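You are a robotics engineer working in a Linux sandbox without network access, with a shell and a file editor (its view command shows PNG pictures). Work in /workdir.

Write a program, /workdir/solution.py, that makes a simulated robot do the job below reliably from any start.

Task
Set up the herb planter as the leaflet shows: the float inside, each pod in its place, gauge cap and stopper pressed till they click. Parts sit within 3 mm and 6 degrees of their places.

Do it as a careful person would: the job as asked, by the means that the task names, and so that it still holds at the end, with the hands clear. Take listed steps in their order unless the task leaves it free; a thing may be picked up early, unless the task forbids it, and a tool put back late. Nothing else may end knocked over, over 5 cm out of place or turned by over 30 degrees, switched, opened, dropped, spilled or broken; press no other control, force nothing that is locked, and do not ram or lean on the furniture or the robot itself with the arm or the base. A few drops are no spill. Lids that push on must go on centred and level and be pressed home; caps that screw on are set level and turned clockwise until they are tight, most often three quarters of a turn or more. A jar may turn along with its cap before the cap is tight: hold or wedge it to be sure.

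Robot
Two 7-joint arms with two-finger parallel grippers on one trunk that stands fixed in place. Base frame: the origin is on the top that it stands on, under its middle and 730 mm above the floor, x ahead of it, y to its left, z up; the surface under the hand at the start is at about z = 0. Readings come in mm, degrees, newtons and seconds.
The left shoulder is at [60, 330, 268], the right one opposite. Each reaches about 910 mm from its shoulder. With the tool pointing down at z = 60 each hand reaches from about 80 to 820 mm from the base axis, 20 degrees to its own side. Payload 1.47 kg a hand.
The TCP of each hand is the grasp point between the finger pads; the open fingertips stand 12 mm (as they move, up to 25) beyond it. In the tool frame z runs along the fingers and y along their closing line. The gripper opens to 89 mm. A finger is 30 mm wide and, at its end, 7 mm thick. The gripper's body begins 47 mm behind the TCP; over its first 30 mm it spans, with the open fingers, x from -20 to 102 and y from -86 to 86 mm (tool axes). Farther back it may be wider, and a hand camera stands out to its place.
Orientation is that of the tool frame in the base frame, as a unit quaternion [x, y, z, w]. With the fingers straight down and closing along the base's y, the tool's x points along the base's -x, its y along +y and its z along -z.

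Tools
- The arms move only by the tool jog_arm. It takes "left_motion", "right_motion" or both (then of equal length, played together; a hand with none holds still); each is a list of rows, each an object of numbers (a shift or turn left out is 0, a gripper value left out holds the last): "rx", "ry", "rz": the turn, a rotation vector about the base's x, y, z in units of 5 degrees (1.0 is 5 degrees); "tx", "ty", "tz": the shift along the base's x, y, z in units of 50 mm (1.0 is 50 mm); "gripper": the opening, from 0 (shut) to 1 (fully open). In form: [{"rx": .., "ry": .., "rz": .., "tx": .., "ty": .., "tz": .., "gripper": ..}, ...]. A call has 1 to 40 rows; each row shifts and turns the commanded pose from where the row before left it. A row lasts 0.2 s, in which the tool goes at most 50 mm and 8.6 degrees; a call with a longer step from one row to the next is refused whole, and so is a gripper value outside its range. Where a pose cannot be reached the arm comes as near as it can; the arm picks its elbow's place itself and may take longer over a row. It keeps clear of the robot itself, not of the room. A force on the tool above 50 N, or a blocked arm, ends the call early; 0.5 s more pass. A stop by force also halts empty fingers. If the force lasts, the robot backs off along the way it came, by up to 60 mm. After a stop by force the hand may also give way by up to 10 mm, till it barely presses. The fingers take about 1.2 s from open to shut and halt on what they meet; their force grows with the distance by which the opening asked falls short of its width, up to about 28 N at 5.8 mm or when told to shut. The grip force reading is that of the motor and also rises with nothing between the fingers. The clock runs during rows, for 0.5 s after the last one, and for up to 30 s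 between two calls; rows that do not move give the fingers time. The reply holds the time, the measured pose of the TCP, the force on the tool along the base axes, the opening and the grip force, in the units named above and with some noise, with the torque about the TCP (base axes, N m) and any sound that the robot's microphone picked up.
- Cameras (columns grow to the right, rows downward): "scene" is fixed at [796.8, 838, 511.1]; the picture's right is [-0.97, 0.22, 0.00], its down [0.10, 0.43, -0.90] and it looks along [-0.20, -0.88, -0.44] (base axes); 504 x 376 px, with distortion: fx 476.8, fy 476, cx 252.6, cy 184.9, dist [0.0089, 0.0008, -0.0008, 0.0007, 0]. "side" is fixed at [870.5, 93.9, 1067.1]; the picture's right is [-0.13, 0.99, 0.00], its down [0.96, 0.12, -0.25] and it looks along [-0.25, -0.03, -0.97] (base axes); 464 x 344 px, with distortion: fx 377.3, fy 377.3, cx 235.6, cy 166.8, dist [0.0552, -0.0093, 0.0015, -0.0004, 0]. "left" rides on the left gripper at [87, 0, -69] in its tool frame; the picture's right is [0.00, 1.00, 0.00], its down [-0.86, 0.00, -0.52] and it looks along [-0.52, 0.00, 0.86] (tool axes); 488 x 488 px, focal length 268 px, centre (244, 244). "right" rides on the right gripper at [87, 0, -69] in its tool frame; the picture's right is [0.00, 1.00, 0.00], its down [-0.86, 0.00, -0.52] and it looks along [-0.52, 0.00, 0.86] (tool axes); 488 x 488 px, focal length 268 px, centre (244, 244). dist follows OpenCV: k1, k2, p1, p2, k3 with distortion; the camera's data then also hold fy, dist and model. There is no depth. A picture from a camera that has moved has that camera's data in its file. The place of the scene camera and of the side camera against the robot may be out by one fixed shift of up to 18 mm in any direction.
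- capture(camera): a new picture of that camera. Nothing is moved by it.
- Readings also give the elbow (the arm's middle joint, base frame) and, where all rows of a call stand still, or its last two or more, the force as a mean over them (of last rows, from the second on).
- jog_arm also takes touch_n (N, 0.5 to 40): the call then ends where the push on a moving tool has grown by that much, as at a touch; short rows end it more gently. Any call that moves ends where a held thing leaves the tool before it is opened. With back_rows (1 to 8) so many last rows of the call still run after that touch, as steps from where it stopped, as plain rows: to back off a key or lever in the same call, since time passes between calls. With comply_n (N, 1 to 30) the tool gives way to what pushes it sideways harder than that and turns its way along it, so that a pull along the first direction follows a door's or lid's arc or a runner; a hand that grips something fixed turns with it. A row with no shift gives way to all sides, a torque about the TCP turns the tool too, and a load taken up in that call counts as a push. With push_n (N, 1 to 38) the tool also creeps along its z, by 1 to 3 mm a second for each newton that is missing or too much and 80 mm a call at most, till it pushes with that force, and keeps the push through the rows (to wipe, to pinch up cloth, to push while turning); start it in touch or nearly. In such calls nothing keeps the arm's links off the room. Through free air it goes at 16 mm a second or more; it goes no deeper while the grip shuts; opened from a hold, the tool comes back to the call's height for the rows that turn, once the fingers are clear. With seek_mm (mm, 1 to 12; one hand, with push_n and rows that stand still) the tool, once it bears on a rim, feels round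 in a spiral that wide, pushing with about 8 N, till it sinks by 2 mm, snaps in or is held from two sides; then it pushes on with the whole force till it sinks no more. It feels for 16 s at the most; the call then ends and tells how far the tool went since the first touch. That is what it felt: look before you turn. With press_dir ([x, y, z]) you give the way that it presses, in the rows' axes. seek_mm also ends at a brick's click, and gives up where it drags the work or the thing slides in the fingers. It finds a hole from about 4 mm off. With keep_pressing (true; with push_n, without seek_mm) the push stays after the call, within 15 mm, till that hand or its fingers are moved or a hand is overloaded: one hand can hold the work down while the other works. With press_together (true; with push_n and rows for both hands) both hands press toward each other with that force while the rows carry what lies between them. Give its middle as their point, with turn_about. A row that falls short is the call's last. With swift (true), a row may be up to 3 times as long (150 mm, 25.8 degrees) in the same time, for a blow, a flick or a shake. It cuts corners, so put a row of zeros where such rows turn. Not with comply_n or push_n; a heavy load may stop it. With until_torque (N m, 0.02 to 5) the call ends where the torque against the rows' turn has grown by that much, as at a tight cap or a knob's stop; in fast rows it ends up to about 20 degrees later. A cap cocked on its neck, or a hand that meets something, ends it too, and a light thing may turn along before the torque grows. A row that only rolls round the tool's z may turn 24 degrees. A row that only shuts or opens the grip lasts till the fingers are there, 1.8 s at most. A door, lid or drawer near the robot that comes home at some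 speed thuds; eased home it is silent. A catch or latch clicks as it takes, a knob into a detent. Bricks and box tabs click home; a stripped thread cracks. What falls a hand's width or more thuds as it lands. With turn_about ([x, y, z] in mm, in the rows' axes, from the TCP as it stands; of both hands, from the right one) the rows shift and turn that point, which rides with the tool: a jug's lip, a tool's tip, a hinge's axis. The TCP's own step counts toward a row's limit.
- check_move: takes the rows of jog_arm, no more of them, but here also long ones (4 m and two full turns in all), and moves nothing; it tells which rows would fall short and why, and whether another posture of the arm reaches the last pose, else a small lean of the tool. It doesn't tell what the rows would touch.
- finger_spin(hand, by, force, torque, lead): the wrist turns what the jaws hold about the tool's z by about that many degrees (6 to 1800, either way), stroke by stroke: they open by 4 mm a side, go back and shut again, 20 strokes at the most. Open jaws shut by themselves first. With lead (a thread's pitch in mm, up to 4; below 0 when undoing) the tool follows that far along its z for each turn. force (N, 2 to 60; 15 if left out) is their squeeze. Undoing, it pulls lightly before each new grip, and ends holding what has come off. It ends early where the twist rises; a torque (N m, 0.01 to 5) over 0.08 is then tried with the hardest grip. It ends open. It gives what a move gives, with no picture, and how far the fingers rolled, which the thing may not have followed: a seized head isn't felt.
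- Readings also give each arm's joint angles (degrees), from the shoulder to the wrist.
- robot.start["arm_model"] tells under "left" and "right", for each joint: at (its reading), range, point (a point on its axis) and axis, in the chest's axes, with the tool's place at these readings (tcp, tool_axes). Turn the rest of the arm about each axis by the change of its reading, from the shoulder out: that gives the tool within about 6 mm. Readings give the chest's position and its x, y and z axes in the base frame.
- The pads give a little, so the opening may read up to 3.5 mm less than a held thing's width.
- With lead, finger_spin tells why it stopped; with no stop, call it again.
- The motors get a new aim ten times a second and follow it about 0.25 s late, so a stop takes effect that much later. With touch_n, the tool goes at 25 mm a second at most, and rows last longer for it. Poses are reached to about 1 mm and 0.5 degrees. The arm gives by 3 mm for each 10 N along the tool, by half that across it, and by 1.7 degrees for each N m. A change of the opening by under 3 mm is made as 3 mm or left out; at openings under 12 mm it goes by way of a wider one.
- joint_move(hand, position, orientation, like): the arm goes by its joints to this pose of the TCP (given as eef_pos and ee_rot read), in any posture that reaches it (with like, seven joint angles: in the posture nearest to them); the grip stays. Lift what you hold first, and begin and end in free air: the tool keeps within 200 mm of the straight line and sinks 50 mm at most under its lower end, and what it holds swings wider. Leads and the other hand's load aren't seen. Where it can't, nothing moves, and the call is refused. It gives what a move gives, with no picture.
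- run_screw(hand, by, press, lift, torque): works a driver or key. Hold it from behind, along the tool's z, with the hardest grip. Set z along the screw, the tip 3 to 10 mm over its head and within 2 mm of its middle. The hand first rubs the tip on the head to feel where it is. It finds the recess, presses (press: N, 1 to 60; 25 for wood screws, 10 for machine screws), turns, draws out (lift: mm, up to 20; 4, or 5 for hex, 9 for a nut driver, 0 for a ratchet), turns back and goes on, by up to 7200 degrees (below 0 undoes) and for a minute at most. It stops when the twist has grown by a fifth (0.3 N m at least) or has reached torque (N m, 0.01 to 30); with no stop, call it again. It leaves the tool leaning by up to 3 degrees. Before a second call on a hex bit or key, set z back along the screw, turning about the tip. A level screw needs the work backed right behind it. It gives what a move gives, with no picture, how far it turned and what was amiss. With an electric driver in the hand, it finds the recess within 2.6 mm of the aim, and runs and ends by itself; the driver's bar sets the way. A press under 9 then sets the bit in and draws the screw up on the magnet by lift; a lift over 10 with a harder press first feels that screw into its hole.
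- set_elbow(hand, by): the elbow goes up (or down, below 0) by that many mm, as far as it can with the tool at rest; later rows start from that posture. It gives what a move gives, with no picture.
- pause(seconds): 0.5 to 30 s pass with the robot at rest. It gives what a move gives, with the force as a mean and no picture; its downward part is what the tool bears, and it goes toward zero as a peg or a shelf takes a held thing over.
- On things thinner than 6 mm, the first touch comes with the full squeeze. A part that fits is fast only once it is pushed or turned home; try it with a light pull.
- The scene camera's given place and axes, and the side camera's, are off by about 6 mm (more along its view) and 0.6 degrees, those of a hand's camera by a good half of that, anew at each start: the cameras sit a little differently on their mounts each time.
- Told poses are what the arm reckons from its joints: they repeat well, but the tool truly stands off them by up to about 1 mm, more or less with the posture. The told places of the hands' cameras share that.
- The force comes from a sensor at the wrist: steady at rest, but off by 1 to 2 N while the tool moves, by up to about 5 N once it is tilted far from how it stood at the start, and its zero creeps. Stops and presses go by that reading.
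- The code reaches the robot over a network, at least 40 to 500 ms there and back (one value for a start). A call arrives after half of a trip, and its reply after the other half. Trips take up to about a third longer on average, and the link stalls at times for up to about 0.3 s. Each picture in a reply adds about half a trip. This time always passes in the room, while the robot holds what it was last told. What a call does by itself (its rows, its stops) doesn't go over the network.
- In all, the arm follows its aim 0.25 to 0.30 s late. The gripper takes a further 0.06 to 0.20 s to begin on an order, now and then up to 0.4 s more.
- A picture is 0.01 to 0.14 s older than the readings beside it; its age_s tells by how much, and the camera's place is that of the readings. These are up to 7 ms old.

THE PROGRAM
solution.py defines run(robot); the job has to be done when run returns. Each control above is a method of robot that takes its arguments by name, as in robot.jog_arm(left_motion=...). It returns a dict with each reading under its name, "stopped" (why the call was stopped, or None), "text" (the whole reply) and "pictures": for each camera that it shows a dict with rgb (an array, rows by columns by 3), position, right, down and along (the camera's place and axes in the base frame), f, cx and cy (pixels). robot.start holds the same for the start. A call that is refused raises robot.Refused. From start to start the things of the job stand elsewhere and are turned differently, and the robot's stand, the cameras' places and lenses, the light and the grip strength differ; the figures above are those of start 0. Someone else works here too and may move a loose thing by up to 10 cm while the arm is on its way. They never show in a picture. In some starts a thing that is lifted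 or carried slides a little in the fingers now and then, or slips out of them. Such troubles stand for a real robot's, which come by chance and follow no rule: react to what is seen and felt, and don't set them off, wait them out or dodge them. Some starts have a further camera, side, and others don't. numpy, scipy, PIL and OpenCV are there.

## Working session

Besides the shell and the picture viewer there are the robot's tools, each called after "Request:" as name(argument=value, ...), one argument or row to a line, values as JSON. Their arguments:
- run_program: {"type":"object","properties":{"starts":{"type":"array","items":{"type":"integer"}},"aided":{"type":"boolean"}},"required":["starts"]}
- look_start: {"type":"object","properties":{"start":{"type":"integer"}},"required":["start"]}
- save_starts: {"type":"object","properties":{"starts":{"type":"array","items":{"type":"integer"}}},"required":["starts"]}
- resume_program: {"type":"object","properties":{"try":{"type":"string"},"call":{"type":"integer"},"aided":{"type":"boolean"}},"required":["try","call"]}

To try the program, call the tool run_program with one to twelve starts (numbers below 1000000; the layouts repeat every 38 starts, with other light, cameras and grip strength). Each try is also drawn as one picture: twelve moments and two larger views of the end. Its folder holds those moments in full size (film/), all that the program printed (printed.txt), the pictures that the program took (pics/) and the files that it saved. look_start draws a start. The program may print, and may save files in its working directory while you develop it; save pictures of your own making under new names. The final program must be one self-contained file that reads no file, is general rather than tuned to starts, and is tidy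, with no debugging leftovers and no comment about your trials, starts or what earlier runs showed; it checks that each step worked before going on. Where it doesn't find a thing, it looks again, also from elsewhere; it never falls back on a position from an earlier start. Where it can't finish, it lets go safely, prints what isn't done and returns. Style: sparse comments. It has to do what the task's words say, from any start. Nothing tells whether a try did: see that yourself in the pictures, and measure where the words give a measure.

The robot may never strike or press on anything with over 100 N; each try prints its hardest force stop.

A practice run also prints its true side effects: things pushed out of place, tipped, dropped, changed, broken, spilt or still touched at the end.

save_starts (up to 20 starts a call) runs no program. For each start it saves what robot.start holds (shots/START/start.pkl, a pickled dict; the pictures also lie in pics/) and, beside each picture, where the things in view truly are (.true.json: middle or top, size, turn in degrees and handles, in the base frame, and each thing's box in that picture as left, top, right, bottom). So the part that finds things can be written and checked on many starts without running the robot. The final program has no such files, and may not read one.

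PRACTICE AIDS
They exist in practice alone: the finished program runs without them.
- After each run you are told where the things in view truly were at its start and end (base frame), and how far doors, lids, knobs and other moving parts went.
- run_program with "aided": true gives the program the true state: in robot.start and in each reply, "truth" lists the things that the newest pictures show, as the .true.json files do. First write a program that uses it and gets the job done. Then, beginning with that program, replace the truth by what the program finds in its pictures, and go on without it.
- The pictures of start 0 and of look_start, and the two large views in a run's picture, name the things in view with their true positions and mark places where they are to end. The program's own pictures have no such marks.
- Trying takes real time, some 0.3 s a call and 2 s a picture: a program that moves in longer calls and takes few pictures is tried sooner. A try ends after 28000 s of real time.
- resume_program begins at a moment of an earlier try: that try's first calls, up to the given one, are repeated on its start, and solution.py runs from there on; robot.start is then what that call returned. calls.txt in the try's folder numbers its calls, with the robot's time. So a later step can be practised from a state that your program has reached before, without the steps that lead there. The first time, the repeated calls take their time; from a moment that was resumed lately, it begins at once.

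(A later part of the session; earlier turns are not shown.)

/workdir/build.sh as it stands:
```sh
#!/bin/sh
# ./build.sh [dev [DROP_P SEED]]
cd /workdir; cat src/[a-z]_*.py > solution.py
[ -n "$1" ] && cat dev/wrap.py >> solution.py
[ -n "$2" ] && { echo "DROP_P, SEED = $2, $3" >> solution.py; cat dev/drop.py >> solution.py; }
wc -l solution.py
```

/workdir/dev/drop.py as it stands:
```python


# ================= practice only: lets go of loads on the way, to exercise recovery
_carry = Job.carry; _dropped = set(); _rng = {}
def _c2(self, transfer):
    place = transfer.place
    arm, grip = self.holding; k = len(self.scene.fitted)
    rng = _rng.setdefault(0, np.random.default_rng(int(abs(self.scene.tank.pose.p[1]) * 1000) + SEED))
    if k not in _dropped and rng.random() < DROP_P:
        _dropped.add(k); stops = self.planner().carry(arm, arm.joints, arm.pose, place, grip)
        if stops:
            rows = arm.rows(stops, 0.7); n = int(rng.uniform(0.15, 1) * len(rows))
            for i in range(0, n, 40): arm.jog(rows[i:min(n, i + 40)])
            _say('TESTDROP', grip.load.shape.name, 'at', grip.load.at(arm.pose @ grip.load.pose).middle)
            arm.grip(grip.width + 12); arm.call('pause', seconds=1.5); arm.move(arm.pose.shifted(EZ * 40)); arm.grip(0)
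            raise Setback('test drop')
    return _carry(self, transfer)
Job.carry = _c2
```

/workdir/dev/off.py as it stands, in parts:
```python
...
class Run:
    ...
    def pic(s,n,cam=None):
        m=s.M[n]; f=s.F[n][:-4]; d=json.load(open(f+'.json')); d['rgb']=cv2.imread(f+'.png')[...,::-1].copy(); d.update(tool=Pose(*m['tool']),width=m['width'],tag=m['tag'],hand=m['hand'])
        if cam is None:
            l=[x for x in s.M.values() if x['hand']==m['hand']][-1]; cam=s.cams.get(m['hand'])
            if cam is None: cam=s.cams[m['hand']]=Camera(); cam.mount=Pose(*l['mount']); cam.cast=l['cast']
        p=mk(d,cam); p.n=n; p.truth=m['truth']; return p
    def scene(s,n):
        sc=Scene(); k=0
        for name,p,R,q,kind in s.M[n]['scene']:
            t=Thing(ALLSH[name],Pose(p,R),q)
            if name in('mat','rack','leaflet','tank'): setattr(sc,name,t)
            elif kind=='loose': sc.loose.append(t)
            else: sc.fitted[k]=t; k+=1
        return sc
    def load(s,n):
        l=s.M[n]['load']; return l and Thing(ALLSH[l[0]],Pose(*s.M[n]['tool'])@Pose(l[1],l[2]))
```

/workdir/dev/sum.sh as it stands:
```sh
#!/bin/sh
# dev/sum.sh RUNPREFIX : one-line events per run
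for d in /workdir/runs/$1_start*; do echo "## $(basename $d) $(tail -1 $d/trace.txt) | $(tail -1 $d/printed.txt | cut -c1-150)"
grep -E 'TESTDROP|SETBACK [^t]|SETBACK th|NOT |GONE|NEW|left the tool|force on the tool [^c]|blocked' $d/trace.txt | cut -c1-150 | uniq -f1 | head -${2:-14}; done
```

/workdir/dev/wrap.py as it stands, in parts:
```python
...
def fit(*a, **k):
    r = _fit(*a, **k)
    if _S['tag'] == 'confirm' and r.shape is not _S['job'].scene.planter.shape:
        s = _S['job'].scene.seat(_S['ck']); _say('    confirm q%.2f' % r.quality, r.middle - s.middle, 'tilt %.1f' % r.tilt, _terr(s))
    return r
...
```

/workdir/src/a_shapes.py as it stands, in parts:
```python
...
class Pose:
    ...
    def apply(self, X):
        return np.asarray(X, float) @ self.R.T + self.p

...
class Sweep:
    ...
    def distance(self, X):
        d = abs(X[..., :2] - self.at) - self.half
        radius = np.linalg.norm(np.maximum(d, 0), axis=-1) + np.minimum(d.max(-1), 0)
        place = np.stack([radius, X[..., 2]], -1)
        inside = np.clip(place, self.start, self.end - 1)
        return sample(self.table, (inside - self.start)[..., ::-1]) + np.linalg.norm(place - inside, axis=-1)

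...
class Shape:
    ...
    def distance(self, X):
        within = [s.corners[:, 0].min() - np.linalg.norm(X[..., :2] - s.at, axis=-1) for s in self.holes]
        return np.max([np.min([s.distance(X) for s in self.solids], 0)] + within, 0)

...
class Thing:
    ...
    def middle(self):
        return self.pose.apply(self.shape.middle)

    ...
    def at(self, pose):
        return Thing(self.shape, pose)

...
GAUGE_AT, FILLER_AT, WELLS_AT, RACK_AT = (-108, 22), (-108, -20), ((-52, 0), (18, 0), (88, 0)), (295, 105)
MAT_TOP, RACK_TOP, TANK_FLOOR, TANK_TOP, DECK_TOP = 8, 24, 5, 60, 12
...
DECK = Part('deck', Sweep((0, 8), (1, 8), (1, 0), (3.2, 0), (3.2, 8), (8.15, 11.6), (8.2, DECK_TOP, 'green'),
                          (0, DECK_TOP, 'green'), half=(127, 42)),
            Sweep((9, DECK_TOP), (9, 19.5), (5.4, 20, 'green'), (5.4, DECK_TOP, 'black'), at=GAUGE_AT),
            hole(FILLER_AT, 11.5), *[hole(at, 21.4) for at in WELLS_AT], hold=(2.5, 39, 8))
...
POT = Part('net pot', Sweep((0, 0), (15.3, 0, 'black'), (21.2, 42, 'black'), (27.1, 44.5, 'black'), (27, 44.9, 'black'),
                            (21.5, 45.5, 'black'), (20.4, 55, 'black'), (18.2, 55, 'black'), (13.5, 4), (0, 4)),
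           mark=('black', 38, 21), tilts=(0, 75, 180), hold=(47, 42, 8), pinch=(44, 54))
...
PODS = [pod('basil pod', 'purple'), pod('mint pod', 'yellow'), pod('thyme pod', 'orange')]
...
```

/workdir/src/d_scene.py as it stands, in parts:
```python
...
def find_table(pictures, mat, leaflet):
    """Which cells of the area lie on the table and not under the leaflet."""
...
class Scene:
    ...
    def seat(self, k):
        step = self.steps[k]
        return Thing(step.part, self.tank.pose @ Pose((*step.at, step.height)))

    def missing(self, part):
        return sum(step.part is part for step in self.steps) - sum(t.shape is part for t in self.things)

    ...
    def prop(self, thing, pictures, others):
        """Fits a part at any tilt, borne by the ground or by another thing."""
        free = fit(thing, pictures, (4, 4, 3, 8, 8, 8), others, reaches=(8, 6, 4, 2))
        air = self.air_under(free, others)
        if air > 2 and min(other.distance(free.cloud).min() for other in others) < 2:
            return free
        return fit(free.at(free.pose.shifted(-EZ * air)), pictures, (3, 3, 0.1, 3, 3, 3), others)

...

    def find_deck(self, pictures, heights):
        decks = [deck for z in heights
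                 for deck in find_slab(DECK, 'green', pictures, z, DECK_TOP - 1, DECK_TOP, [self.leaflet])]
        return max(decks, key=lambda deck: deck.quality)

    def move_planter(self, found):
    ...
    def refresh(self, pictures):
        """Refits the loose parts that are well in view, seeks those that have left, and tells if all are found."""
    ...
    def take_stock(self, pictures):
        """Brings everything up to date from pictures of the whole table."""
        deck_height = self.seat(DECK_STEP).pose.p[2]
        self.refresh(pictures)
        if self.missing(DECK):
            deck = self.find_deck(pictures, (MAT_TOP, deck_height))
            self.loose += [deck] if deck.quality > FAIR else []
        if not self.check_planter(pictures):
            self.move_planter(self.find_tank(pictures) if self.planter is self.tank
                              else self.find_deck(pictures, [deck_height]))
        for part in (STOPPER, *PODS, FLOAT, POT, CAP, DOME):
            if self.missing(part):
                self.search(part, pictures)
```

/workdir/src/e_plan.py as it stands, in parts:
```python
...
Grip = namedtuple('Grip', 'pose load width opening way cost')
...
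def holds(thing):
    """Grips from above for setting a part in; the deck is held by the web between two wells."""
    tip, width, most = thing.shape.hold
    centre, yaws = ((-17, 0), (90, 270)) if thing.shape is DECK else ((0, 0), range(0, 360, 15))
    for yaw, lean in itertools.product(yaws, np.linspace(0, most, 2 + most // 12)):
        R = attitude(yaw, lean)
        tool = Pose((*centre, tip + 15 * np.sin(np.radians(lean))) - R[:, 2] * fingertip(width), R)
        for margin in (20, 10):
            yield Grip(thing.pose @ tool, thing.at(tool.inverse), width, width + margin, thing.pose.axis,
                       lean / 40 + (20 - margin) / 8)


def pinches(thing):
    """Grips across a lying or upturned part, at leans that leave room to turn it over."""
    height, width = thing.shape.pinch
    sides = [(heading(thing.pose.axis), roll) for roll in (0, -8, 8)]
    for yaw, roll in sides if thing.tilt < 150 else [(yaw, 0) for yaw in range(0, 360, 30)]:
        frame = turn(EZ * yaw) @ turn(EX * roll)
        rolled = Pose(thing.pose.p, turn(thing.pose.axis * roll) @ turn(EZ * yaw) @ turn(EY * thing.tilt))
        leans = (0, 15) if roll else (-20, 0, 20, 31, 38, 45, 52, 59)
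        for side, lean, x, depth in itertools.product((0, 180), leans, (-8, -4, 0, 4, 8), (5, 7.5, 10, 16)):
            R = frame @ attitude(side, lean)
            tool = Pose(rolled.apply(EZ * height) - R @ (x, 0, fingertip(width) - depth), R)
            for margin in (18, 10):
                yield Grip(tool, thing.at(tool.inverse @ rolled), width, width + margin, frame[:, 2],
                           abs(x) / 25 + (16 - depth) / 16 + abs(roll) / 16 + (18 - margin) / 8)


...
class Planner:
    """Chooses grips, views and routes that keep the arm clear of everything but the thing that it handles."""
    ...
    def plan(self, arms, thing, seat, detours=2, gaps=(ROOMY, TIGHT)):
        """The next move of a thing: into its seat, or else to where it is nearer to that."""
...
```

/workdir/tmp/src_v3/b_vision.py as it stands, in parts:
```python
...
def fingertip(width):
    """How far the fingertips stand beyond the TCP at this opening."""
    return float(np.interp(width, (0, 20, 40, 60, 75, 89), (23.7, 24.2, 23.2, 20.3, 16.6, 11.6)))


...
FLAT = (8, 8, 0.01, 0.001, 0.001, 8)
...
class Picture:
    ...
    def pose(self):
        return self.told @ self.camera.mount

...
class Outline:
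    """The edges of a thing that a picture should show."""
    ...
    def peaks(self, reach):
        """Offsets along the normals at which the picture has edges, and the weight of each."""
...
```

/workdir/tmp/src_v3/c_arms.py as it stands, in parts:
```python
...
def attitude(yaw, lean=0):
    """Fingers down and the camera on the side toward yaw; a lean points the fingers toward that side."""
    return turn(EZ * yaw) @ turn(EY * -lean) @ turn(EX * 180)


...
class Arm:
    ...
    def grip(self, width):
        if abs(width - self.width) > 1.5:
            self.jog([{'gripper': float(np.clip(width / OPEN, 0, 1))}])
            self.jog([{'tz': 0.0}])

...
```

View /workdir/tmp/a.png

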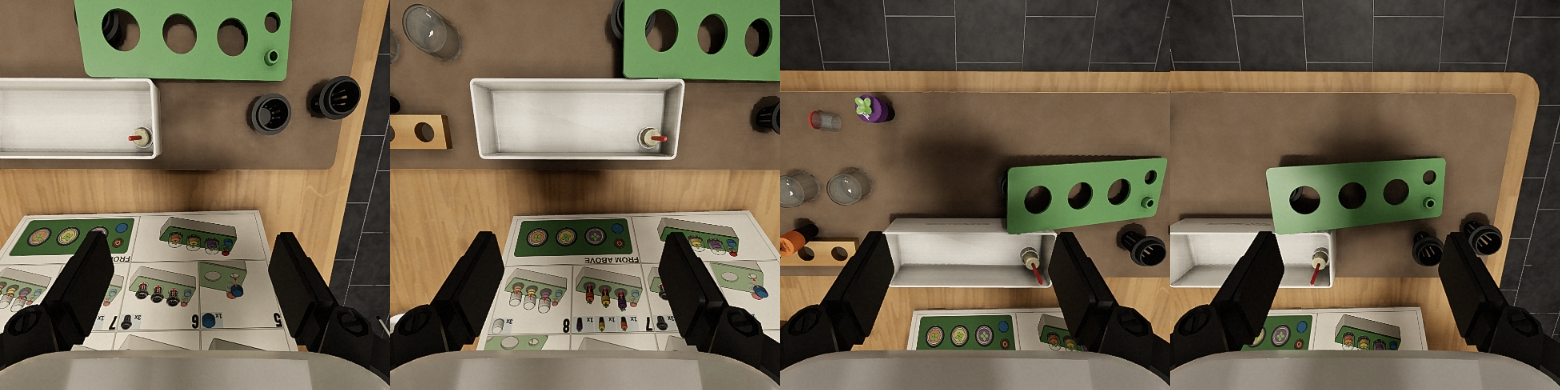

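```bash
cd /workdir && python - <<'E'
def rep(f,old,new):
    s=open(f).read(); assert s.count(old)==1,(f,old,s.count(old)); open(f,'w').write(s.replace(old,new))
D='src/d_scene.py'; P='src/e_plan.py'
rep(D,"if air > 2 and min(other.distance(free.cloud).min() for other in others) < 2:","if air > 2 and min(a.distance(b.cloud).min() for t in others for a, b in ((t, free), (free, t))) < 3:")
rep(D,'''        return max(decks, key=lambda deck: deck.quality)
''','''        if askew:
            decks += [fit(deck, pictures, (20, 20, 20, 12, 12, 6), [self.leaflet], reaches=(20, 16, 12, 8, 5, 3, 2))
                      for deck in decks]
        return max(decks, key=lambda deck: deck.quality)
''')
rep(D,"def find_deck(self, pictures, heights):","def find_deck(self, pictures, heights, askew=False):")
rep(D,"deck = self.find_deck(pictures, (MAT_TOP, deck_height))","deck = self.find_deck(pictures, (MAT_TOP, 35, deck_height, 85), askew=True)")
s=open(P).read(); old=s[s.index("    centre, yaws = ((-17, 0)"):s.index("def pinches(")]
rep(P,old,'''    centres, yaws = ((-17, 53), (90, 270)) if thing.shape is DECK else ([0], range(0, 360, 15))
    for x, yaw, lean in itertools.product(centres, yaws, np.linspace(0, most, 2 + most // 12)):
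        R = attitude(yaw, lean)
        tool = Pose((x, 0, tip + 15 * np.sin(np.radians(lean))) - R[:, 2] * fingertip(width), R)
        for margin in (20, 10):
            yield Grip(thing.pose @ tool, thing.at(tool.inverse), width, width + margin, thing.pose.axis,
                       abs(x) / 8 + lean / 40 + (20 - margin) / 8)


''')
rep(P,"the deck is held by the web between two wells","the deck is held by a web between two wells")
E
cat > tmp/k1.py <<'E'
exec(open('dev/off.py').read())
r=Run('021_start107'); ns=[n for n,m in r.M.items() if m['tag']=='survey']; rd=pickle.load(open('shots/31/start.pkl','rb')); arms=[Arm(None,rd,h) for h in ('left','right')]
for j in (1,2,3):
    N=ns[12*j:12*j+12]; P=[r.pic(n) for n in N]; sc=r.scene(ns[12]); sc.table=find_table(P,sc.mat,sc.leaflet); t0=time.time(); sc.take_stock(P)
    d=[t for t in sc.loose if t.shape is DECK][0]; print(d.middle,d.tilt,d.quality,[(s.part.name,sc.missing(s.part)) for s in sc.steps if sc.missing(s.part)],time.time()-t0)
    sc.refresh(P); print(d in sc.loose,d.middle,d.tilt,d.quality,[t.middle for t in sc.loose if t.shape is POT]); tr=Planner(sc,d).plan(arms,d,sc.seat(1)); print(tr and (tr.arm.side,tr.final,tr.grip.load.pose.p))
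E
python tmp/k1.py; grep -n "" runs/021_start107/calls.txt | sed -n '104,108p' | cut -c1-120
```

```text
[ 598.36 -211.82   45.41] 12.217846247110874 0.7483531818999243 [('net pot', 1), ('net pot', 1), ('net pot', 1)] 25.927709102630615
True [ 598.31 -211.8    45.64] 12.34301843274864 0.7893161809280596 [array([ 503.29, -317.84,   35.5 ]), array([ 524.14, -406.96,   35.5 ])]
('right', True, array([ -0.  , -17.  ,  25.75]))
[ 598.35 -211.65   45.01] 12.105864150326694 0.7618902879430736 [] 22.068986177444458
True [ 598.23 -211.78   45.66] 12.407874302350258 0.807271810196787 [array([ 503.34, -318.05,   35.5 ]), array([ 524.23, -406.93,   35.5 ]), array([ 595.65, -124.65,   39.53])]
('right', True, array([ -0.  , -17.  ,  25.75]))
[ 598.38 -211.82   45.11] 12.100396979280072 0.7988660053978085 [] 24.540813207626343
True [ 598.44 -211.89   45.66] 12.391150471135665 0.8200203291179499 [array([ 503.45, -317.88,   35.5 ]), array([ 524.27, -406.97,   35.5 ]), array([ 594.88, -124.69,   39.01])]
('right', True, array([ -0.  , -17.  ,  25.75]))
104:104 219.9 s jog_arm
105:105 221.1 s jog_arm
106:106 223.2 s pause
107:107 225.3 s jog_arm
108:108 226.4 s jog_arm
```

```bash
cd /workdir && ./build.sh dev 0.3 2; rm -rf runs/00[1-4]_* runs/01[457]_* 2>/dev/null; df -h /workdir | tail -1
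```

```text
1826 solution.py
/dev/vda        252G  3.4G   78G   5% /
```

Request:
run_program(
  starts=[107,108,109,110,111,112],
  aided=true,
)

```text
start 107: the program ran to its end; ended at 1649 s after 829 calls; force stops 0; side effects: none; picture: runs/022_start107/film.png
truly, at the start (base frame, mm): level float middle [730.0, -211.0, 48.0], turned -148.0 degrees; green planter deck middle [645.0, -290.0, 18.0], turned 90.0 degrees; black net pot middle [525.0, -406.0, 36.0], turned 73.0 degrees; purple basil pod middle [719.0, 103.0, 47.0], turned -136.0 degrees; clear dome middle [605.0, 167.0, 34.0], turned 42.0 degrees; black net pot middle [504.0, -317.0, 36.0], turned -99.0 degrees; yellow mint pod middle [289.0, 362.0, 39.0], turned 49.0 degrees; clear dome middle [601.0, 257.0, 34.0], turned -177.0 degrees; black net pot middle [619.0, -95.0, 36.0], turned -75.0 degrees; orange thyme pod middle [521.0, 261.0, 47.0], turned 22.0 degrees; clear dome middle [674.0, 409.0, 31.0], turned -104.0 degrees; gauge cap middle [706.0, 194.0, 21.0], turned 172.0 degrees; blue filler stopper middle [728.0, 289.0, 19.0], turned -65.0 degrees; herb planter leaflet middle [246.0, -120.0, 133.0], turned 92.0 degrees; white planter tank middle [495.0, -25.0, 38.0], turned 90.0 degrees; brown potting mat middle [585.0, -25.0, 12.0], turned 90.0 degrees
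truly, at the end (base frame, mm): level float middle [474.0, -133.0, 53.0], turned -138.0 degrees; green planter deck middle [496.0, -24.0, 70.0], turned 90.0 degrees; black net pot middle [496.0, -6.0, 58.0], turned 148.0 degrees; purple basil pod middle [495.0, -76.0, 73.0], turned -166.0 degrees; clear dome middle [496.0, -77.0, 101.0], turned 33.0 degrees; black net pot middle [496.0, -77.0, 58.0], turned -89.0 degrees; yellow mint pod middle [495.0, -7.0, 73.0], turned 40.0 degrees; clear dome middle [497.0, 63.0, 101.0], turned 112.0 degrees; black net pot middle [497.0, 63.0, 58.0], turned -24.0 degrees; orange thyme pod middle [496.0, 62.0, 73.0], turned 13.0 degrees; clear dome middle [496.0, -7.0, 101.0], turned -115.0 degrees; gauge cap middle [474.0, -132.0, 89.0], turned -54.0 degrees; blue filler stopper middle [516.0, -132.0, 77.0], turned -78.0 degrees; herb planter leaflet middle [246.0, -120.0, 133.0], turned 92.0 degrees
truly, parts that move: pizza box lid flap turns from 90 (shut) to 0 (open) degrees: 0 at the start, 0 to 0 on the way, 0 at the end
Trying again: test drop
Trying again: the stopper has moved
Trying again: test drop
Trying again: test drop
The planter is set up.

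start 108: the program ran to its end; ended at 1506 s after 813 calls; force stops 0; side effects: none; picture: runs/022_start108/film.png
truly, at the start (base frame, mm): level float middle [657.0, -30.0, 48.0], turned -26.0 degrees; green planter deck middle [664.0, -295.0, 18.0], turned 101.0 degrees; black net pot middle [532.0, -404.0, 36.0], turned 16.0 degrees; purple basil pod middle [713.0, 215.0, 47.0], turned -163.0 degrees; clear dome middle [625.0, 180.0, 34.0], turned 90.0 degrees; black net pot middle [495.0, -317.0, 36.0], turned 90.0 degrees; yellow mint pod middle [521.0, 357.0, 47.0], turned -12.0 degrees; clear dome middle [641.0, 254.0, 34.0], turned -60.0 degrees; black net pot middle [510.0, -234.0, 36.0], turned -21.0 degrees; orange thyme pod middle [562.0, 179.0, 47.0], turned 9.0 degrees; clear dome middle [629.0, 410.0, 31.0], turned -157.0 degrees; gauge cap middle [677.0, 125.0, 21.0], turned -2.0 degrees; blue filler stopper middle [723.0, -17.0, 19.0], turned 21.0 degrees; white planter tank middle [495.0, -25.0, 38.0], turned 90.0 degrees; herb planter leaflet middle [217.0, -39.0, 133.0], turned 92.0 degrees; brown potting mat middle [585.0, -25.0, 12.0], turned 90.0 degrees
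truly, at the end (base frame, mm): level float middle [473.0, -133.0, 53.0], turned -40.0 degrees; green planter deck middle [496.0, -25.0, 70.0], turned 90.0 degrees; black net pot middle [495.0, 63.0, 58.0], turned -55.0 degrees; purple basil pod middle [496.0, -77.0, 73.0], turned -172.0 degrees; clear dome middle [496.0, 63.0, 101.0], turned 80.0 degrees; black net pot middle [496.0, -78.0, 58.0], turned 101.0 degrees; yellow mint pod middle [496.0, -7.0, 73.0], turned -22.0 degrees; clear dome middle [497.0, -8.0, 101.0], turned -50.0 degrees; black net pot middle [496.0, -8.0, 58.0], turned 69.0 degrees; orange thyme pod middle [495.0, 63.0, 73.0], turned -1.0 degrees; clear dome middle [496.0, -78.0, 101.0], turned 135.0 degrees; gauge cap middle [474.0, -133.0, 89.0], turned 58.0 degrees; blue filler stopper middle [516.0, -133.0, 77.0], turned -8.0 degrees
Trying again: test drop
Trying again: test drop
Trying again: test drop
Trying again: test drop
The planter is set up.

start 109: the program ran to its end; ended at 1359 s after 780 calls; force stops 0; side effects: none; picture: runs/022_start109/film.png
truly, at the start (base frame, mm): level float middle [686.0, -19.0, 48.0], turned 163.0 degrees; green planter deck middle [645.0, -290.0, 18.0], turned 90.0 degrees; black net pot middle [489.0, -415.0, 36.0], turned -8.0 degrees; purple basil pod middle [635.0, 269.0, 47.0], turned -22.0 degrees; clear dome middle [625.0, 180.0, 34.0], turned 90.0 degrees; black net pot middle [466.0, -288.0, 36.0], turned -44.0 degrees; yellow mint pod middle [394.0, 92.0, 39.0], turned -85.0 degrees; clear dome middle [549.0, 245.0, 34.0], turned 123.0 degrees; black net pot middle [609.0, 78.0, 36.0], turned -1.0 degrees; orange thyme pod middle [529.0, 152.0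, 47.0], turned 69.0 degrees; clear dome middle [744.0, 260.0, 34.0], turned 9.0 degrees; gauge cap middle [727.0, 191.0, 21.0], turned 153.0 degrees; blue filler stopper middle [684.0, 137.0, 19.0], turned -139.0 degrees; herb planter leaflet middle [254.0, -92.0, 133.0], turned 93.0 degrees; white planter tank middle [495.0, -25.0, 38.0], turned 90.0 degrees; brown potting mat middle [585.0, -25.0, 12.0], turned 90.0 degrees
truly, at the end (base frame, mm): level float middle [474.0, -133.0, 53.0], turned 114.0 degrees; green planter deck middle [496.0, -25.0, 70.0], turned 90.0 degrees; black net pot middle [498.0, 63.0, 58.0], turned 104.0 degrees; purple basil pod middle [495.0, -78.0, 73.0], turned -33.0 degrees; clear dome middle [497.0, -7.0, 101.0], turned 80.0 degrees; black net pot middle [497.0, -8.0, 58.0], turned -35.0 degrees; yellow mint pod middle [496.0, -7.0, 73.0], turned -76.0 degrees; clear dome middle [496.0, -77.0, 101.0], turned 56.0 degrees; black net pot middle [496.0, -78.0, 58.0], turned -10.0 degrees; orange thyme pod middle [497.0, 63.0, 73.0], turned 80.0 degrees; clear dome middle [497.0, 63.0, 101.0], turned -2.0 degrees; gauge cap middle [473.0, -133.0, 89.0], turned 95.0 degrees; blue filler stopper middle [515.0, -133.0, 77.0], turned -152.0 degrees; herb planter leaflet middle [254.0, -92.0, 133.0], turned 93.0 degrees
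Trying again: test drop
Trying again: the left arm stopped: stopped in row 9 (left hand): the held thing left the tool; the commanded pose is now the measured one
Trying again: the left arm stopped: stopped in row 13 (left hand): the held thing left the tool; the commanded pose is now the measured one
Trying again: test drop
The planter is set up.

start 110: the program ran to its end; ended at 1314 s after 793 calls; force stops 0; side effects: none; picture: runs/022_start110/film.png
truly, at the start (base frame, mm): level float middle [670.0, 52.0, 48.0], turned 108.0 degrees; green planter deck middle [614.0, -222.0, 18.0], turned 76.0 degrees; black net pot middle [492.0, -352.0, 36.0], turned 93.0 degrees; purple basil pod middle [661.0, 325.0, 47.0], turned -63.0 degrees; clear dome middle [486.0, 266.0, 34.0], turned -5.0 degrees; black net pot middle [445.0, -267.0, 36.0], turned 90.0 degrees; yellow mint pod middle [384.0, 418.0, 47.0], turned -120.0 degrees; clear dome middle [575.0, 315.0, 34.0], turned 90.0 degrees; black net pot middle [578.0, 30.0, 36.0], turned 130.0 degrees; orange thyme pod middle [569.0, 150.0, 47.0], turned -132.0 degrees; clear dome middle [503.0, 410.0, 34.0], turned 57.0 degrees; gauge cap middle [675.0, 5.0, 21.0], turned 103.0 degrees; blue filler stopper middle [507.0, 327.0, 19.0], turned 136.0 degrees; white planter tank middle [445.0, 25.0, 38.0], turned 90.0 degrees; brown potting mat middle [535.0, 25.0, 12.0], turned 90.0 degrees; herb planter leaflet middle [235.0, -93.0, 133.0], turned 88.0 degrees
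truly, at the end (base frame, mm): level float middle [422.0, -82.0, 53.0], turned 39.0 degrees; green planter deck middle [445.0, 25.0, 70.0], turned 90.0 degrees; black net pot middle [445.0, 114.0, 58.0], turned 103.0 degrees; purple basil pod middle [446.0, -27.0, 73.0], turned -74.0 degrees; clear dome middle [445.0, 43.0, 101.0], turned -75.0 degrees; black net pot middle [445.0, -27.0, 58.0], turned 118.0 degrees; yellow mint pod middle [444.0, 43.0, 73.0], turned -131.0 degrees; clear dome middle [445.0, 114.0, 101.0], turned -66.0 degrees; black net pot middle [445.0, 43.0, 58.0], turned 120.0 degrees; orange thyme pod middle [445.0, 113.0, 73.0], turned -122.0 degrees; clear dome middle [445.0, -28.0, 101.0], turned -13.0 degrees; gauge cap middle [422.0, -83.0, 89.0], turned 117.0 degrees; blue filler stopper middle [464.0, -83.0, 77.0], turned 102.0 degrees; herb planter leaflet middle [235.0, -93.0, 133.0], turned 88.0 degrees
Trying again: test drop
Trying again: test drop
Trying again: test drop
Trying again: test drop
The planter is set up.

start 111: the program ran to its end; ended at 1831 s after 1045 calls; force stops 0; side effects: none; picture: runs/022_start111/film.png
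truly, at the start (base frame, mm): level float middle [609.0, 158.0, 48.0], turned -125.0 degrees; green planter deck middle [595.0, -240.0, 18.0], turned 90.0 degrees; black net pot middle [486.0, -369.0, 36.0], turned -159.0 degrees; purple basil pod middle [505.0, 369.0, 47.0], turned -146.0 degrees; clear dome middle [544.0, 174.0, 34.0], turned -6.0 degrees; black net pot middle [471.0, -230.0, 36.0], turned -88.0 degrees; yellow mint pod middle [372.0, 384.0, 47.0], turned 28.0 degrees; clear dome middle [575.0, 301.0, 34.0], turned -21.0 degrees; black net pot middle [557.0, -35.0, 36.0], turned -122.0 degrees; orange thyme pod middle [474.0, 253.0, 47.0], turned -68.0 degrees; clear dome middle [674.0, 371.0, 34.0], turned 121.0 degrees; gauge cap middle [615.0, 47.0, 21.0], turned -106.0 degrees; blue filler stopper middle [673.0, 106.0, 19.0], turned 124.0 degrees; white planter tank middle [445.0, 25.0, 38.0], turned 90.0 degrees; brown potting mat middle [535.0, 25.0, 12.0], turned 90.0 degrees; herb planter leaflet middle [209.0, -33.0, 133.0], turned 98.0 degrees
truly, at the end (base frame, mm): level float middle [424.0, -84.0, 53.0], turned -151.0 degrees; green planter deck middle [445.0, 25.0, 70.0], turned 90.0 degrees; black net pot middle [445.0, 113.0, 58.0], turned 161.0 degrees; purple basil pod middle [445.0, -28.0, 73.0], turned 145.0 degrees; clear dome middle [445.0, 112.0, 101.0], turned -55.0 degrees; black net pot middle [446.0, -27.0, 58.0], turned -78.0 degrees; yellow mint pod middle [447.0, 45.0, 73.0], turned 14.0 degrees; clear dome middle [446.0, 44.0, 101.0], turned -22.0 degrees; black net pot middle [446.0, 44.0, 58.0], turned -115.0 degrees; orange thyme pod middle [444.0, 113.0, 73.0], turned -78.0 degrees; clear dome middle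 [446.0, -28.0, 101.0], turned 51.0 degrees; gauge cap middle [423.0, -83.0, 89.0], turned 82.0 degrees; blue filler stopper middle [465.0, -83.0, 77.0], turned 114.0 degrees
Trying again: test drop
Trying again: the right arm stopped: stopped in row 6 (right hand): the held thing left the tool; the commanded pose is now the measured one
Trying again: the deck has moved
Trying again: the right arm stopped: stopped in row 5 (right hand): the held thing left the tool; the commanded pose is now the measured one
Trying again: test drop
Trying again: test drop
Trying again: the net pot is not to be seen
Trying again: a part has left its place
Trying again: test drop
Trying again: a part has left its place
The planter is set up.

start 112: the program ran to its end; ended at 1280 s after 741 calls; force stops 0; side effects: none; picture: runs/022_start112/film.png
truly, at the start (base frame, mm): level float middle [691.0, -197.0, 48.0], turned -53.0 degrees; green planter deck middle [610.0, -329.0, 18.0], turned -91.0 degrees; black net pot middle [499.0, -390.0, 36.0], turned 77.0 degrees; purple basil pod middle [687.0, 207.0, 47.0], turned -33.0 degrees; clear dome middle [637.0, -80.0, 34.0], turned -82.0 degrees; black net pot middle [480.0, -298.0, 36.0], turned -3.0 degrees; yellow mint pod middle [274.0, 271.0, 39.0], turned -125.0 degrees; clear dome middle [606.0, 233.0, 34.0], turned 64.0 degrees; black net pot middle [495.0, -229.0, 36.0], turned 90.0 degrees; orange thyme pod middle [480.0, 210.0, 47.0], turned 90.0 degrees; clear dome middle [695.0, 353.0, 34.0], turned -105.0 degrees; gauge cap middle [711.0, 123.0, 21.0], turned 23.0 degrees; blue filler stopper middle [659.0, 39.0, 19.0], turned 121.0 degrees; herb planter leaflet middle [277.0, -108.0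, 133.0], turned 83.0 degrees; white planter tank middle [495.0, -25.0, 38.0], turned 90.0 degrees; brown potting mat middle [585.0, -25.0, 12.0], turned 90.0 degrees
truly, at the end (base frame, mm): level float middle [474.0, -133.0, 53.0], turned -85.0 degrees; green planter deck middle [496.0, -25.0, 70.0], turned 90.0 degrees; black net pot middle [497.0, -77.0, 58.0], turned 147.0 degrees; purple basil pod middle [497.0, -78.0, 73.0], turned -49.0 degrees; clear dome middle [496.0, -7.0, 101.0], turned -72.0 degrees; black net pot middle [496.0, 63.0, 58.0], turned 7.0 degrees; yellow mint pod middle [496.0, -8.0, 73.0], turned -135.0 degrees; clear dome middle [496.0, 63.0, 101.0], turned 54.0 degrees; black net pot middle [496.0, -7.0, 58.0], turned 100.0 degrees; orange thyme pod middle [497.0, 62.0, 73.0], turned 82.0 degrees; clear dome middle [497.0, -77.0, 101.0], turned -135.0 degrees; gauge cap middle [474.0, -133.0, 89.0], turned -92.0 degrees; blue filler stopper middle [516.0, -133.0, 77.0], turned 142.0 degrees; herb planter leaflet middle [277.0, -108.0, 133.0], turned 83.0 degrees
Trying again: test drop
Trying again: test drop
The planter is set up.
```

```bash
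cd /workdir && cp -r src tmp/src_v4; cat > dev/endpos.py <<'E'
import sys,glob,pickle,numpy as np,collections
S=collections.defaultdict(list)
for d in sorted(sum((glob.glob(f'/workdir/runs/{r}_start*') for r in sys.argv[1:]),[])):
    if 'set up' not in open(d+'/printed.txt').read(): continue
    M=pickle.load(open(d+'/meta.pkl','rb')); T=max((m['truth'] for m in M[-10:] if m['truth']),key=len); T=[m['truth'] for m in M[-10:] if m['truth'] and len([x for x in m['truth'] if x['centre'][2]>45])>=13][-1:] or [T]; T=T[0]
    dk=[x for x in T if 'deck' in x['name']][0]; c=np.array(dk['centre'][:2])
    for x in T:
        for k,seats in (('pot',[(0,-52),(0,18),(0,88)]),('pod',[(0,-52),(0,18),(0,88)]),('dome',[(0,-52),(0,18),(0,88)]),('gauge',[(-22,-108)]),('stopper',[(20,-108)]),('float',[(-22,-108)])):
            if k in x['name'] and 'mat' not in x['name']:
                o=min((np.array(x['centre'][:2])-c-s for s in seats),key=np.linalg.norm); S[k].append((np.linalg.norm(o),x['tilt'],*o))
                if np.linalg.norm(o)>2.3 or x['tilt']>3: print(d[-12:],x['name'],o,x['tilt'])
for k,v in S.items(): v=np.array(v); print(k,len(v),'off',np.percentile(v[:,0],[50,90,100]).round(1),'tilt',np.percentile(v[:,1],[50,90,100]),'mean',v[:,2:].mean(0).round(1))
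E
python dev/endpos.py 016 018 019 020 022; python - <<'E'
import pickle
M=pickle.load(open('/workdir/runs/022_start111/meta.pkl','rb')); print([x for x in M[-1]['truth'] if 'mint' in x['name']])
E
```

```text
018_start114 yellow mint pod [ 2. -2.] 0
018_start119 yellow mint pod [ 2. -2.] 0
018_start119 orange thyme pod [ 2. -2.] 0
022_start111 yellow mint pod [2. 2.] 0
float 19 off [1.  1.4 2.2] tilt [0. 0. 0.] mean [0.1 0.1]
pot 57 off [1.  1.4 2. ] tilt [0. 0. 0.] mean [ 0.4 -0.1]
pod 57 off [1.  2.2 2.8] tilt [0. 0. 0.] mean [ 0.3 -0.5]
dome 57 off [1.  1.4 2.2] tilt [0. 0. 0.] mean [ 0.5 -0.1]
gauge 19 off [0. 1. 2.] tilt [0. 0. 0.] mean [-0.3  0. ]
stopper 19 off [0.  1.  2.2] tilt [0. 0. 0.] mean [-0.3 -0.1]
[{'name': 'yellow mint pod', 'centre': [447.0, 45.0, 73.0], 'size': [33.0, 33.0, 78.0], 'yaw': 14.0, 'tilt': 0, 'foot_top_z': [34.0, 112.0]}]
```

```bash
cd /workdir && dev/sum.sh 022 30 | grep -A22 start111 | cut -c1-130; python dev/stat.py 022 | cut -c1-200 | head -24
```

```text
## 022_start111 1045 end t=1831 real 1868 cpu 317 | The planter is set up.
  67 TESTDROP float at [608.9 158.4 118. ]
 151     jog_arm {} [ 584.1 -239.   151.8] F [-0.3  0.   0. ] w0.0 stopped in row 6 (right hand): the held thing left the tool 
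 151 SETBACK the right arm stopped: stopped in row 6 (right hand): the held thing left the tool; the commanded pose is now the mea
 194 SETBACK the deck has moved
 223     GONE deck@[ 598.5 -248.5   18. ] t0 q0.02 err[-36.5 -61.5  -0. ]
 238     jog_arm {} [ 632.3 -202.7   50.9] F [ 0.4  0.3 -0.3] w6.3 stopped in row 5 (right hand): the held thing left the tool 
 238 SETBACK the right arm stopped: stopped in row 5 (right hand): the held thing left the tool; the commanded pose is now the mea
 287 TESTDROP deck at [483.1 -17.3 134.7]
 517 TESTDROP net pot at [ 485.6 -368.8  148.5]
 618 SETBACK the net pot is not to be seen
 649     GONE net pot@[ 496.5 -328.    29.6] t75 q0.22 err[-0.5  4.  -0.4]
 649     NEW net pot@[456.    2.7  93.6] t75 q0.29 err[10.  29.7 35.6]
 655     GONE net pot@[455.1   3.6  93.6] t75 q0.04 err[ 9.1 30.6 35.6]
 655     NEW net pot@[736.5  -8.4  30.6] t169 q0.28 err[290.5  18.6 -27.4]
 660     GONE net pot@[737.2  -6.6  27.5] t180 q0.05 err[291.2  20.4 -30.5]
 660 SETBACK a part has left its place
 702     jog_arm {} [ 502.4 -314.4  168.6] F [-0.3 -0.1 -0.3] w35.3 stopped in row 5 (right hand): the held thing left the tool th
 702 TESTDROP net pot at [ 497.1 -331.4  159.4]
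 745     GONE net pot@[302.7 510.5  21.7] t75 q0.04 err[-143.3  467.5  -36.3]
 745 SETBACK a part has left its place
 774     GONE net pot@[ 499.8 -308.4   35.5] t180 q0.19 err[0.8 5.6 5.5]
 774     NEW net pot@[ 499.  -313.5   29.9] t75 q0.66 err[ 0.   0.5 -0.1]
float touches 111111 z [-0.4  -0.18 -0.05  0.08  0.2 ]
deck touches 11310181 z [ -0.1    0.42   1.1    2.92 104.8 ]
cap touches 111111 z [0.6 0.7 1.1 1.5 1.7]
stopper touches 1101011 z [  1.    1.2   1.5  34.1 106.7]
pot touches 01111011110101110111111 z [ -0.2    0.1    0.3    0.55 130.9 ]
pod touches 1111111111111110111 z [ -0.7   0.2   0.3   0.4 126.9]
dome touches 1121111110211111211 z [-0.4  -0.05  0.2   0.5  98.4 ]
planter@None [0.7  0.71 0.77]; planter@float [0.6  0.62 0.82]; float [0.55 0.55 0.57]; planter@deck [0.02 0.08 0.8 ]; deck [0.6  0.61 0.73]; planter@cap [0.54 0.56 0.68]; cap [0.41 0.42 0.47]; planter
```

```bash
cd /workdir && grep -h -A14 -E "== step [789]" runs/022_start111/trace.txt runs/018_start119/trace.txt | grep -E "take|let go|confirm|touch|planter q" | cut -c1-125 | awk '/take/{c++} c==2||c==5||c==6||c==7||c==8' | head -40; grep -A26 "== step 1" runs/022_start11[01]/trace.txt runs/022_start112/trace.txt -h | grep -E "touch|let go|take" | cut -c1-110 | tail -24
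```

```text
 868 take mint pod@[371.3 383.8  47. ] t0 q0.58 err[-0.7 -0.2 -0. ] left lean 0->0 twist -10->27 gap 20 
 881     planter q0.72 d [-0.3 -0.6  0. ] -0.04 err[0.2 0.3 0.
 883     planter q0.74 d [0.1 0.  0. ] -0.01 err[0.3 0.3 0.
 885     jog_arm {'touch_n': 4} [ 0.7 -0.   0.3] F [ 0.7 -0.4  0.2] w32.0 stopped in row 34 (left hand): touch 
 885     let go [ 0.9 -0.   0.3] tilt 0.1
 895     planter q0.76 d [-0.1  0.2 -0. ] 0.18 err[ 0.2  0.5 -0.
 895     confirm q0.68 [ 0.8 -0.2 -0. ] tilt 0.0 err[-0.9  0.5  0. ]
 895     confirm q0.69 [ 0.7 -0.5 -0.4] tilt 0.7 err[-0.9  0.5  0. ]
 401 take basil pod@[545. 386.  47.] t0 q0.65 err[ 1. -0. -0.] left lean 0->0 twist -7->-35 gap 20 
 414     planter q0.64 d [-0.3 -0.1  0. ] -0.03 err[0.2 0.2 0.
 416     planter q0.66 d [ 0.1  0.  -0. ] 0.02 err[ 0.2  0.3 -0.
 418     jog_arm {'touch_n': 4} [ 0.1 -0.7  2.2] F [0.4 0.1 0.6] w32.0 stopped in row 35 (left hand): touch 
 418     let go [ 0.2 -0.5  2.2] tilt 0.2
 428     planter q0.70 d [ 0.2 -0.2 -0. ] -0.02 err[ 0.4  0.  -0.
 428     confirm q0.49 [ 0.6  0.8 -0. ] tilt 0.0 err[ 0.3 -1.   0. ]
 428     confirm q0.54 [ 0.3  0.1 -0.4] tilt 1.5 err[ 0.3 -1.   0. ]
 432 take mint pod@[358.  169.1  15.9] t84 q0.58 err[ 1.   0.1 -0.1] left lean 0->0 twist 28->-0 gap 20 to [667.8 238.1  23.9
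 447     jog_arm {'touch_n': 4} [655.1 240.2  38.6] F [0.3 0.5 0.6] w31.7 stopped in row 15 (left hand): touch 
 447     let go [705.7 232.5  20.3] tilt 83.9
 457 take mint pod@[668.1 238.4  23.9] t84 q0.60 err[ 1.1  0.4 -0.1] left lean 38->46 twist -0->89 gap 20 to [655. 240.  47.]
 472     jog_arm {'touch_n': 4} [657.3 251.4  65.6] F [0.  0.8 1.3] w31.7 stopped in row 14 (left hand): touch 
 472     let go [656.5 239.2   8. ] tilt 0.4
 482 take mint pod@[656.8 239.1  47. ] t0 q0.63 err[ 0.8  0.1 -0. ] left lean 0->0 twist -15->-7 gap 20 
 495     planter q0.63 d [-0.2  0.3  0. ] -0.06 err[0.2 0.3 0.
 497     planter q0.68 d [ 0.   0.1 -0. ] -0.01 err[ 0.2  0.3 -0.
 499     jog_arm {'touch_n': 4} [0.5 0.  1.1] F [0.5 0.1 0.7] w32.0 stopped in row 34 (left hand): touch 
 499     let go [ 0.1 -0.   1.1] tilt 0.2
 509     planter q0.73 d [ 0.2  0.3 -0. ] 0.06 err[ 0.5  0.6 -0.
 509     confirm q0.63 [-0.3 -0.5 -0. ] tilt 0.0 err[0.5 0.6 0. ]
 509     confirm q0.60 [-0.5 -0.9 -0.4] tilt 1.4 err[0.5 0.6 0. ]
 108     jog_arm {'touch_n': 4} [ 2.4  0.1 10.8] F [-0.4 -0.3  0.3] w37.6 stopped in row 3 (right hand): touch
 110     jog_arm {'touch_n': 4} [-1.  -1.5 11.2] F [-0.2  0.  -0.6] w37.6 stopped in row 4 (right hand): touch
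 112     jog_arm {'touch_n': 4} [ 0.9  0.6 10.7] F [-0.3  0.1  1.1] w37.6 stopped in row 5 (right hand): touch
 114     jog_arm {'touch_n': 4} [ 1.2 -0.1 10.7] F [-0.3 -0.4  0.6] w37.6 stopped in row 4 (right hand): touch
 116     jog_arm {'touch_n': 4} [-0.7  0.4 10.7] F [-0.5 -0.4  0.8] w37.6 stopped in row 4 (right hand): touch
 118     jog_arm {'touch_n': 4} [-3.1  0.1  3. ] F [-0.2 -0.5  0.7] w37.6 stopped in row 9 (right hand): touch
 118     let go [-3.3  0.1  3. ] tilt 0.3
 148 take deck@[495.1 -24.6  70.3] t0 q0.78 err[0.1 0.4 0.3] right lean 0->0 twist -33->-33 gap 20 
 165     jog_arm {'touch_n': 4} [0.4 0.1 0.2] F [0.3 0.1 0.1] w37.6 stopped in row 19 (right hand): touch 
 165     let go [0.5 0.1 0.2] tilt 0.1
 184 take gauge cap@[711.3 125.6  20.6] t90 q0.58 err[ 1.3 -0.4 -0.4] left lean 17->15 twist 39->121 gap 13 to
 199     jog_arm {'touch_n': 4} [600.2 336.   39.7] F [-0.3 -0.2  0.7] w26.1 stopped in row 14 (left hand): to
 199     let go [611.7 317.5  21.5] tilt 89.9
 209 take gauge cap@[604.7 333.   20.7] t90 q0.53 err[ 0.7 -0.  -0.3] left lean 59->31 twist -60->29 gap 20 to
 624 take dome@[696.8 351.2  33.5] t0 q0.69 err[ 1.8 -1.8 -0.5] left lean 0->0 twist -47->-32 gap 20 
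 641     jog_arm {'touch_n': 4} [-0.3 -0.3  6.5] F [-0.4 -0.7 -1.6] w50.8 stopped in row 23 (left hand): touch
 643     jog_arm {'touch_n': 4} [ 1.  -1.3  0.1] F [-0.8 -0.5 -0.5] w50.8 stopped in row 9 (left hand): touch 
 643     let go [ 0.8 -1.3  0.1] tilt 0.4
 656 take dome@[636.6 -80.3  33.5] t0 q0.62 err[-0.4 -0.3 -0.5] right lean 0->0 twist 22->18 gap 20 
 673     jog_arm {'touch_n': 4} [ 0.4 -0.1  0.5] F [ 0.2 -0.5  0.9] w48.8 stopped in row 26 (right hand): touc
 673     let go [0.4 0.1 0.5] tilt 0.2
 690 take dome@[607.5 233.1  33.5] t0 q0.59 err[ 1.5  0.1 -0.5] left lean 0->0 twist -35->-23 gap 20 
 707     jog_arm {'touch_n': 4} [-0.1 -0.2  0.1] F [-0.9 -0.3 -0.7] w50.2 stopped in row 26 (left hand): touch
 707     let go [ 0.1 -0.3  0.1] tilt 0.2
```

```bash
cd /workdir && python - <<'E'
import pickle,numpy as np
for run,key,y0 in (('022_start111','mint',43),('018_start119','mint',None),('018_start119','thyme',None),('018_start114','mint',None)):
    M=pickle.load(open(f'/workdir/runs/{run}/meta.pkl','rb')); last=None; out=[]
    for m in M:
        T=m['truth'] or []; p=[x for x in T if key in x['name'] and x['centre'][2]==73]; d=[x for x in T if 'deck' in x['name']]
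        if p and d:
            pot=min([x for x in T if 'net pot' in x['name']],key=lambda x:abs(x['centre'][1]-p[0]['centre'][1]))
            cur=tuple(tuple(int(v) for v in x['centre'][:2]) for x in (p[0],pot,d[0]))
            if cur!=last: out.append('%d %s %s'%(m['n'],m['tag'],cur))
            last=cur
    print(run,key,*out,sep='\n   ')
E
grep -A40 "== step 1 " runs/022_start112/trace.txt | cut -c1-120 | sed -n '2,9p;17,24p'
```

```text
022_start111
   mint
   893 confirm ((446, 43), (446, 43), (445, 25))
   988 confirm ((447, 45), (446, 44), (445, 25))
018_start119
   mint
   507 confirm ((495, 93), (495, 94), (495, 75))
   619 set_in ((499, 89), (498, 90), (499, 73))
   651 set_down ((501, 88), (501, 88), (500, 72))
   718 confirm ((502, 88), (501, 89), (500, 72))
018_start119
   thyme
   538 confirm ((496, 162), (496, 164), (495, 75))
   619 set_in ((500, 160), (500, 161), (499, 73))
   651 set_down ((502, 158), (502, 160), (500, 72))
   718 confirm ((502, 159), (502, 160), (500, 72))
   749 confirm ((502, 158), (502, 160), (500, 72))
018_start114
   mint
   417 confirm ((496, -7), (496, -7), (495, -25))
   518 confirm ((496, -9), (496, -8), (495, -25))
   552 confirm ((497, -9), (496, -8), (495, -25))
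  87 take deck@[ 609.4 -329.1   18. ] t0 q0.83 err[-0.6 -0.1 -0. ] right lean 0->0 twist -3->146 gap 20 
  98     held w37.6 [-0.6  0.  -0.2] q [ 13.  30. -12. 109.   9.  42.  -3.]
 100     load q0.84 d [ 0.2  0.  -0.1] turn [ 0.  -0.1 -0.1] err[0.5 0.4 0.4]
 100     planter q0.23 d [ 0.3  0.3 -0. ] -0.04 err[-0.   0.1 -0.
 100     planter q0.44 d [ 4.1  0.2 -0. ] -0.01 err[ 3.7  0.1 -0.
 102     load q0.86 d [0.2 0.  0.1] turn [-0.1 -0.1  0. ] err[-0. -0. -0.]
 102     planter q0.15 d [ 0.2  0.2 -0. ] -0.05 err[-0.1  0.  -0.
 102     planter q0.49 d [ 4.   0.1 -0. ] -0.03 err[ 3.6 -0.1 -0.
 118     jog_arm {'touch_n': 4} [-3.1  0.1  3. ] F [-0.2 -0.5  0.7] w37.6 stopped in row 9 (right hand): touch 
 118     let go [-3.3  0.1  3. ] tilt 0.3
 132     confirm q0.79 [-3.6  0.4  0. ] tilt 0.0 err[ 3.6 -0.1  0. ]
 132     confirm q0.79 [-3.6  0.5  0.3] tilt 0.1 err[ 3.6 -0.1  0. ]
 132 NOT SEATED
 132 == step 1 deck t=245 real 396 cpu 89
 136     planter q0.02 d [-0.  -1.3 -0. ] 0.01 err[ 3.6 -1.4 -0.
 136     planter q0.19 d [-1.6 -0.8  0. ] 1.30 err[ 2.  -0.9  0.
```

```bash
cd /workdir && cat > tmp/q1.py <<'E'
__name__='x'; exec(open('tmp/c2.py').read())
r=Run('022_start112'); I=[]
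for n in (100,102):
    p=r.pic(n); sc=r.scene(100); t=fit(sc.tank,[p],FLAT,[r.load(n)]); o=Outline(t,p,[r.load(n)]); off,w=o.peaks(3); m=np.minimum(1,(w*np.exp(-.5*(off/1.2)**2)).sum(1))
    im=cv2.resize(p.rgb[130:300,:,::-1],None,fx=2.4,fy=2.4,interpolation=cv2.INTER_CUBIC)
    for uv,cr,mm in zip(o.uv,o.crease,m): cv2.circle(im,(int((uv[0]+.5)*2.4),int((uv[1]+.5-130)*2.4)),1,(255,255,0) if cr else (0,int(255*mm),int(255*(1-mm))),-1)
    I.append(im)
cv2.imwrite('tmp/a.png',np.vstack(I))
for run in ('022_start111','018_start119','018_start114','022_start109'):
    r=Run(run); ns=[n for n in r.M][-6:]; out=[]
    for j in range(3):
        P=[r.pic(n) for n in ns[2*j:2*j+2]]; sc=r.scene(ns[2*j]); th=[t for t in sc.things]; dk=[t for t in th if t.shape is DECK][0]; d=fit(dk,P,FLAT,[t for t in th if t is not dk])
        c=d.pose.apply((*WELLS_AT[j],0))[:2]
        for t in th:
            if (t.shape in PODS or t.shape is POT) and np.linalg.norm(t.middle[:2]-c)<8:
                f=fit(t,P,FLAT,[x for x in th if x is not t]); out.append('%s %s q%.1f'%(t.shape.name[:4],(f.middle[:2]-c).round(1),f.quality))
    print(run,*out)
E
python tmp/q1.py
```

```text
022_start111 net  [-0.1 -0. ] q0.2 basi [-0.5 -1.4] q0.0 net  [ 0.5 -0.1] q0.3 mint [1.7 1.2] q0.2 net  [-0.5 -1.4] q0.3 thym [-1.2 -1.2] q0.1
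018_start119 net  [-0.6 -1.2] q0.3 basi [-0.4 -1.7] q0.1 net  [ 0.6 -1.4] q0.4 mint [ 1.6 -1.4] q0.2 net  [ 0.7 -1.2] q0.3 thym [ 1.  -1.7] q0.1
018_start114 net  [-0.8  0.3] q0.3 basi [ 0.6 -0. ] q0.0 net  [ 1.2 -1.1] q0.3 mint [ 1.5 -1.9] q0.1 net  [ 0.5 -0.5] q0.4 thym [ 1.2 -0.9] q0.1
022_start109 net  [-1.1 -1.1] q0.2 basi [-0.8 -0.4] q0.1 net  [-1.5 -0.5] q0.2 mint [-0.3 -0.6] q0.1 net  [ 0.6 -0.7] q0.3 thym [-0.4 -0.7] q0.1
```

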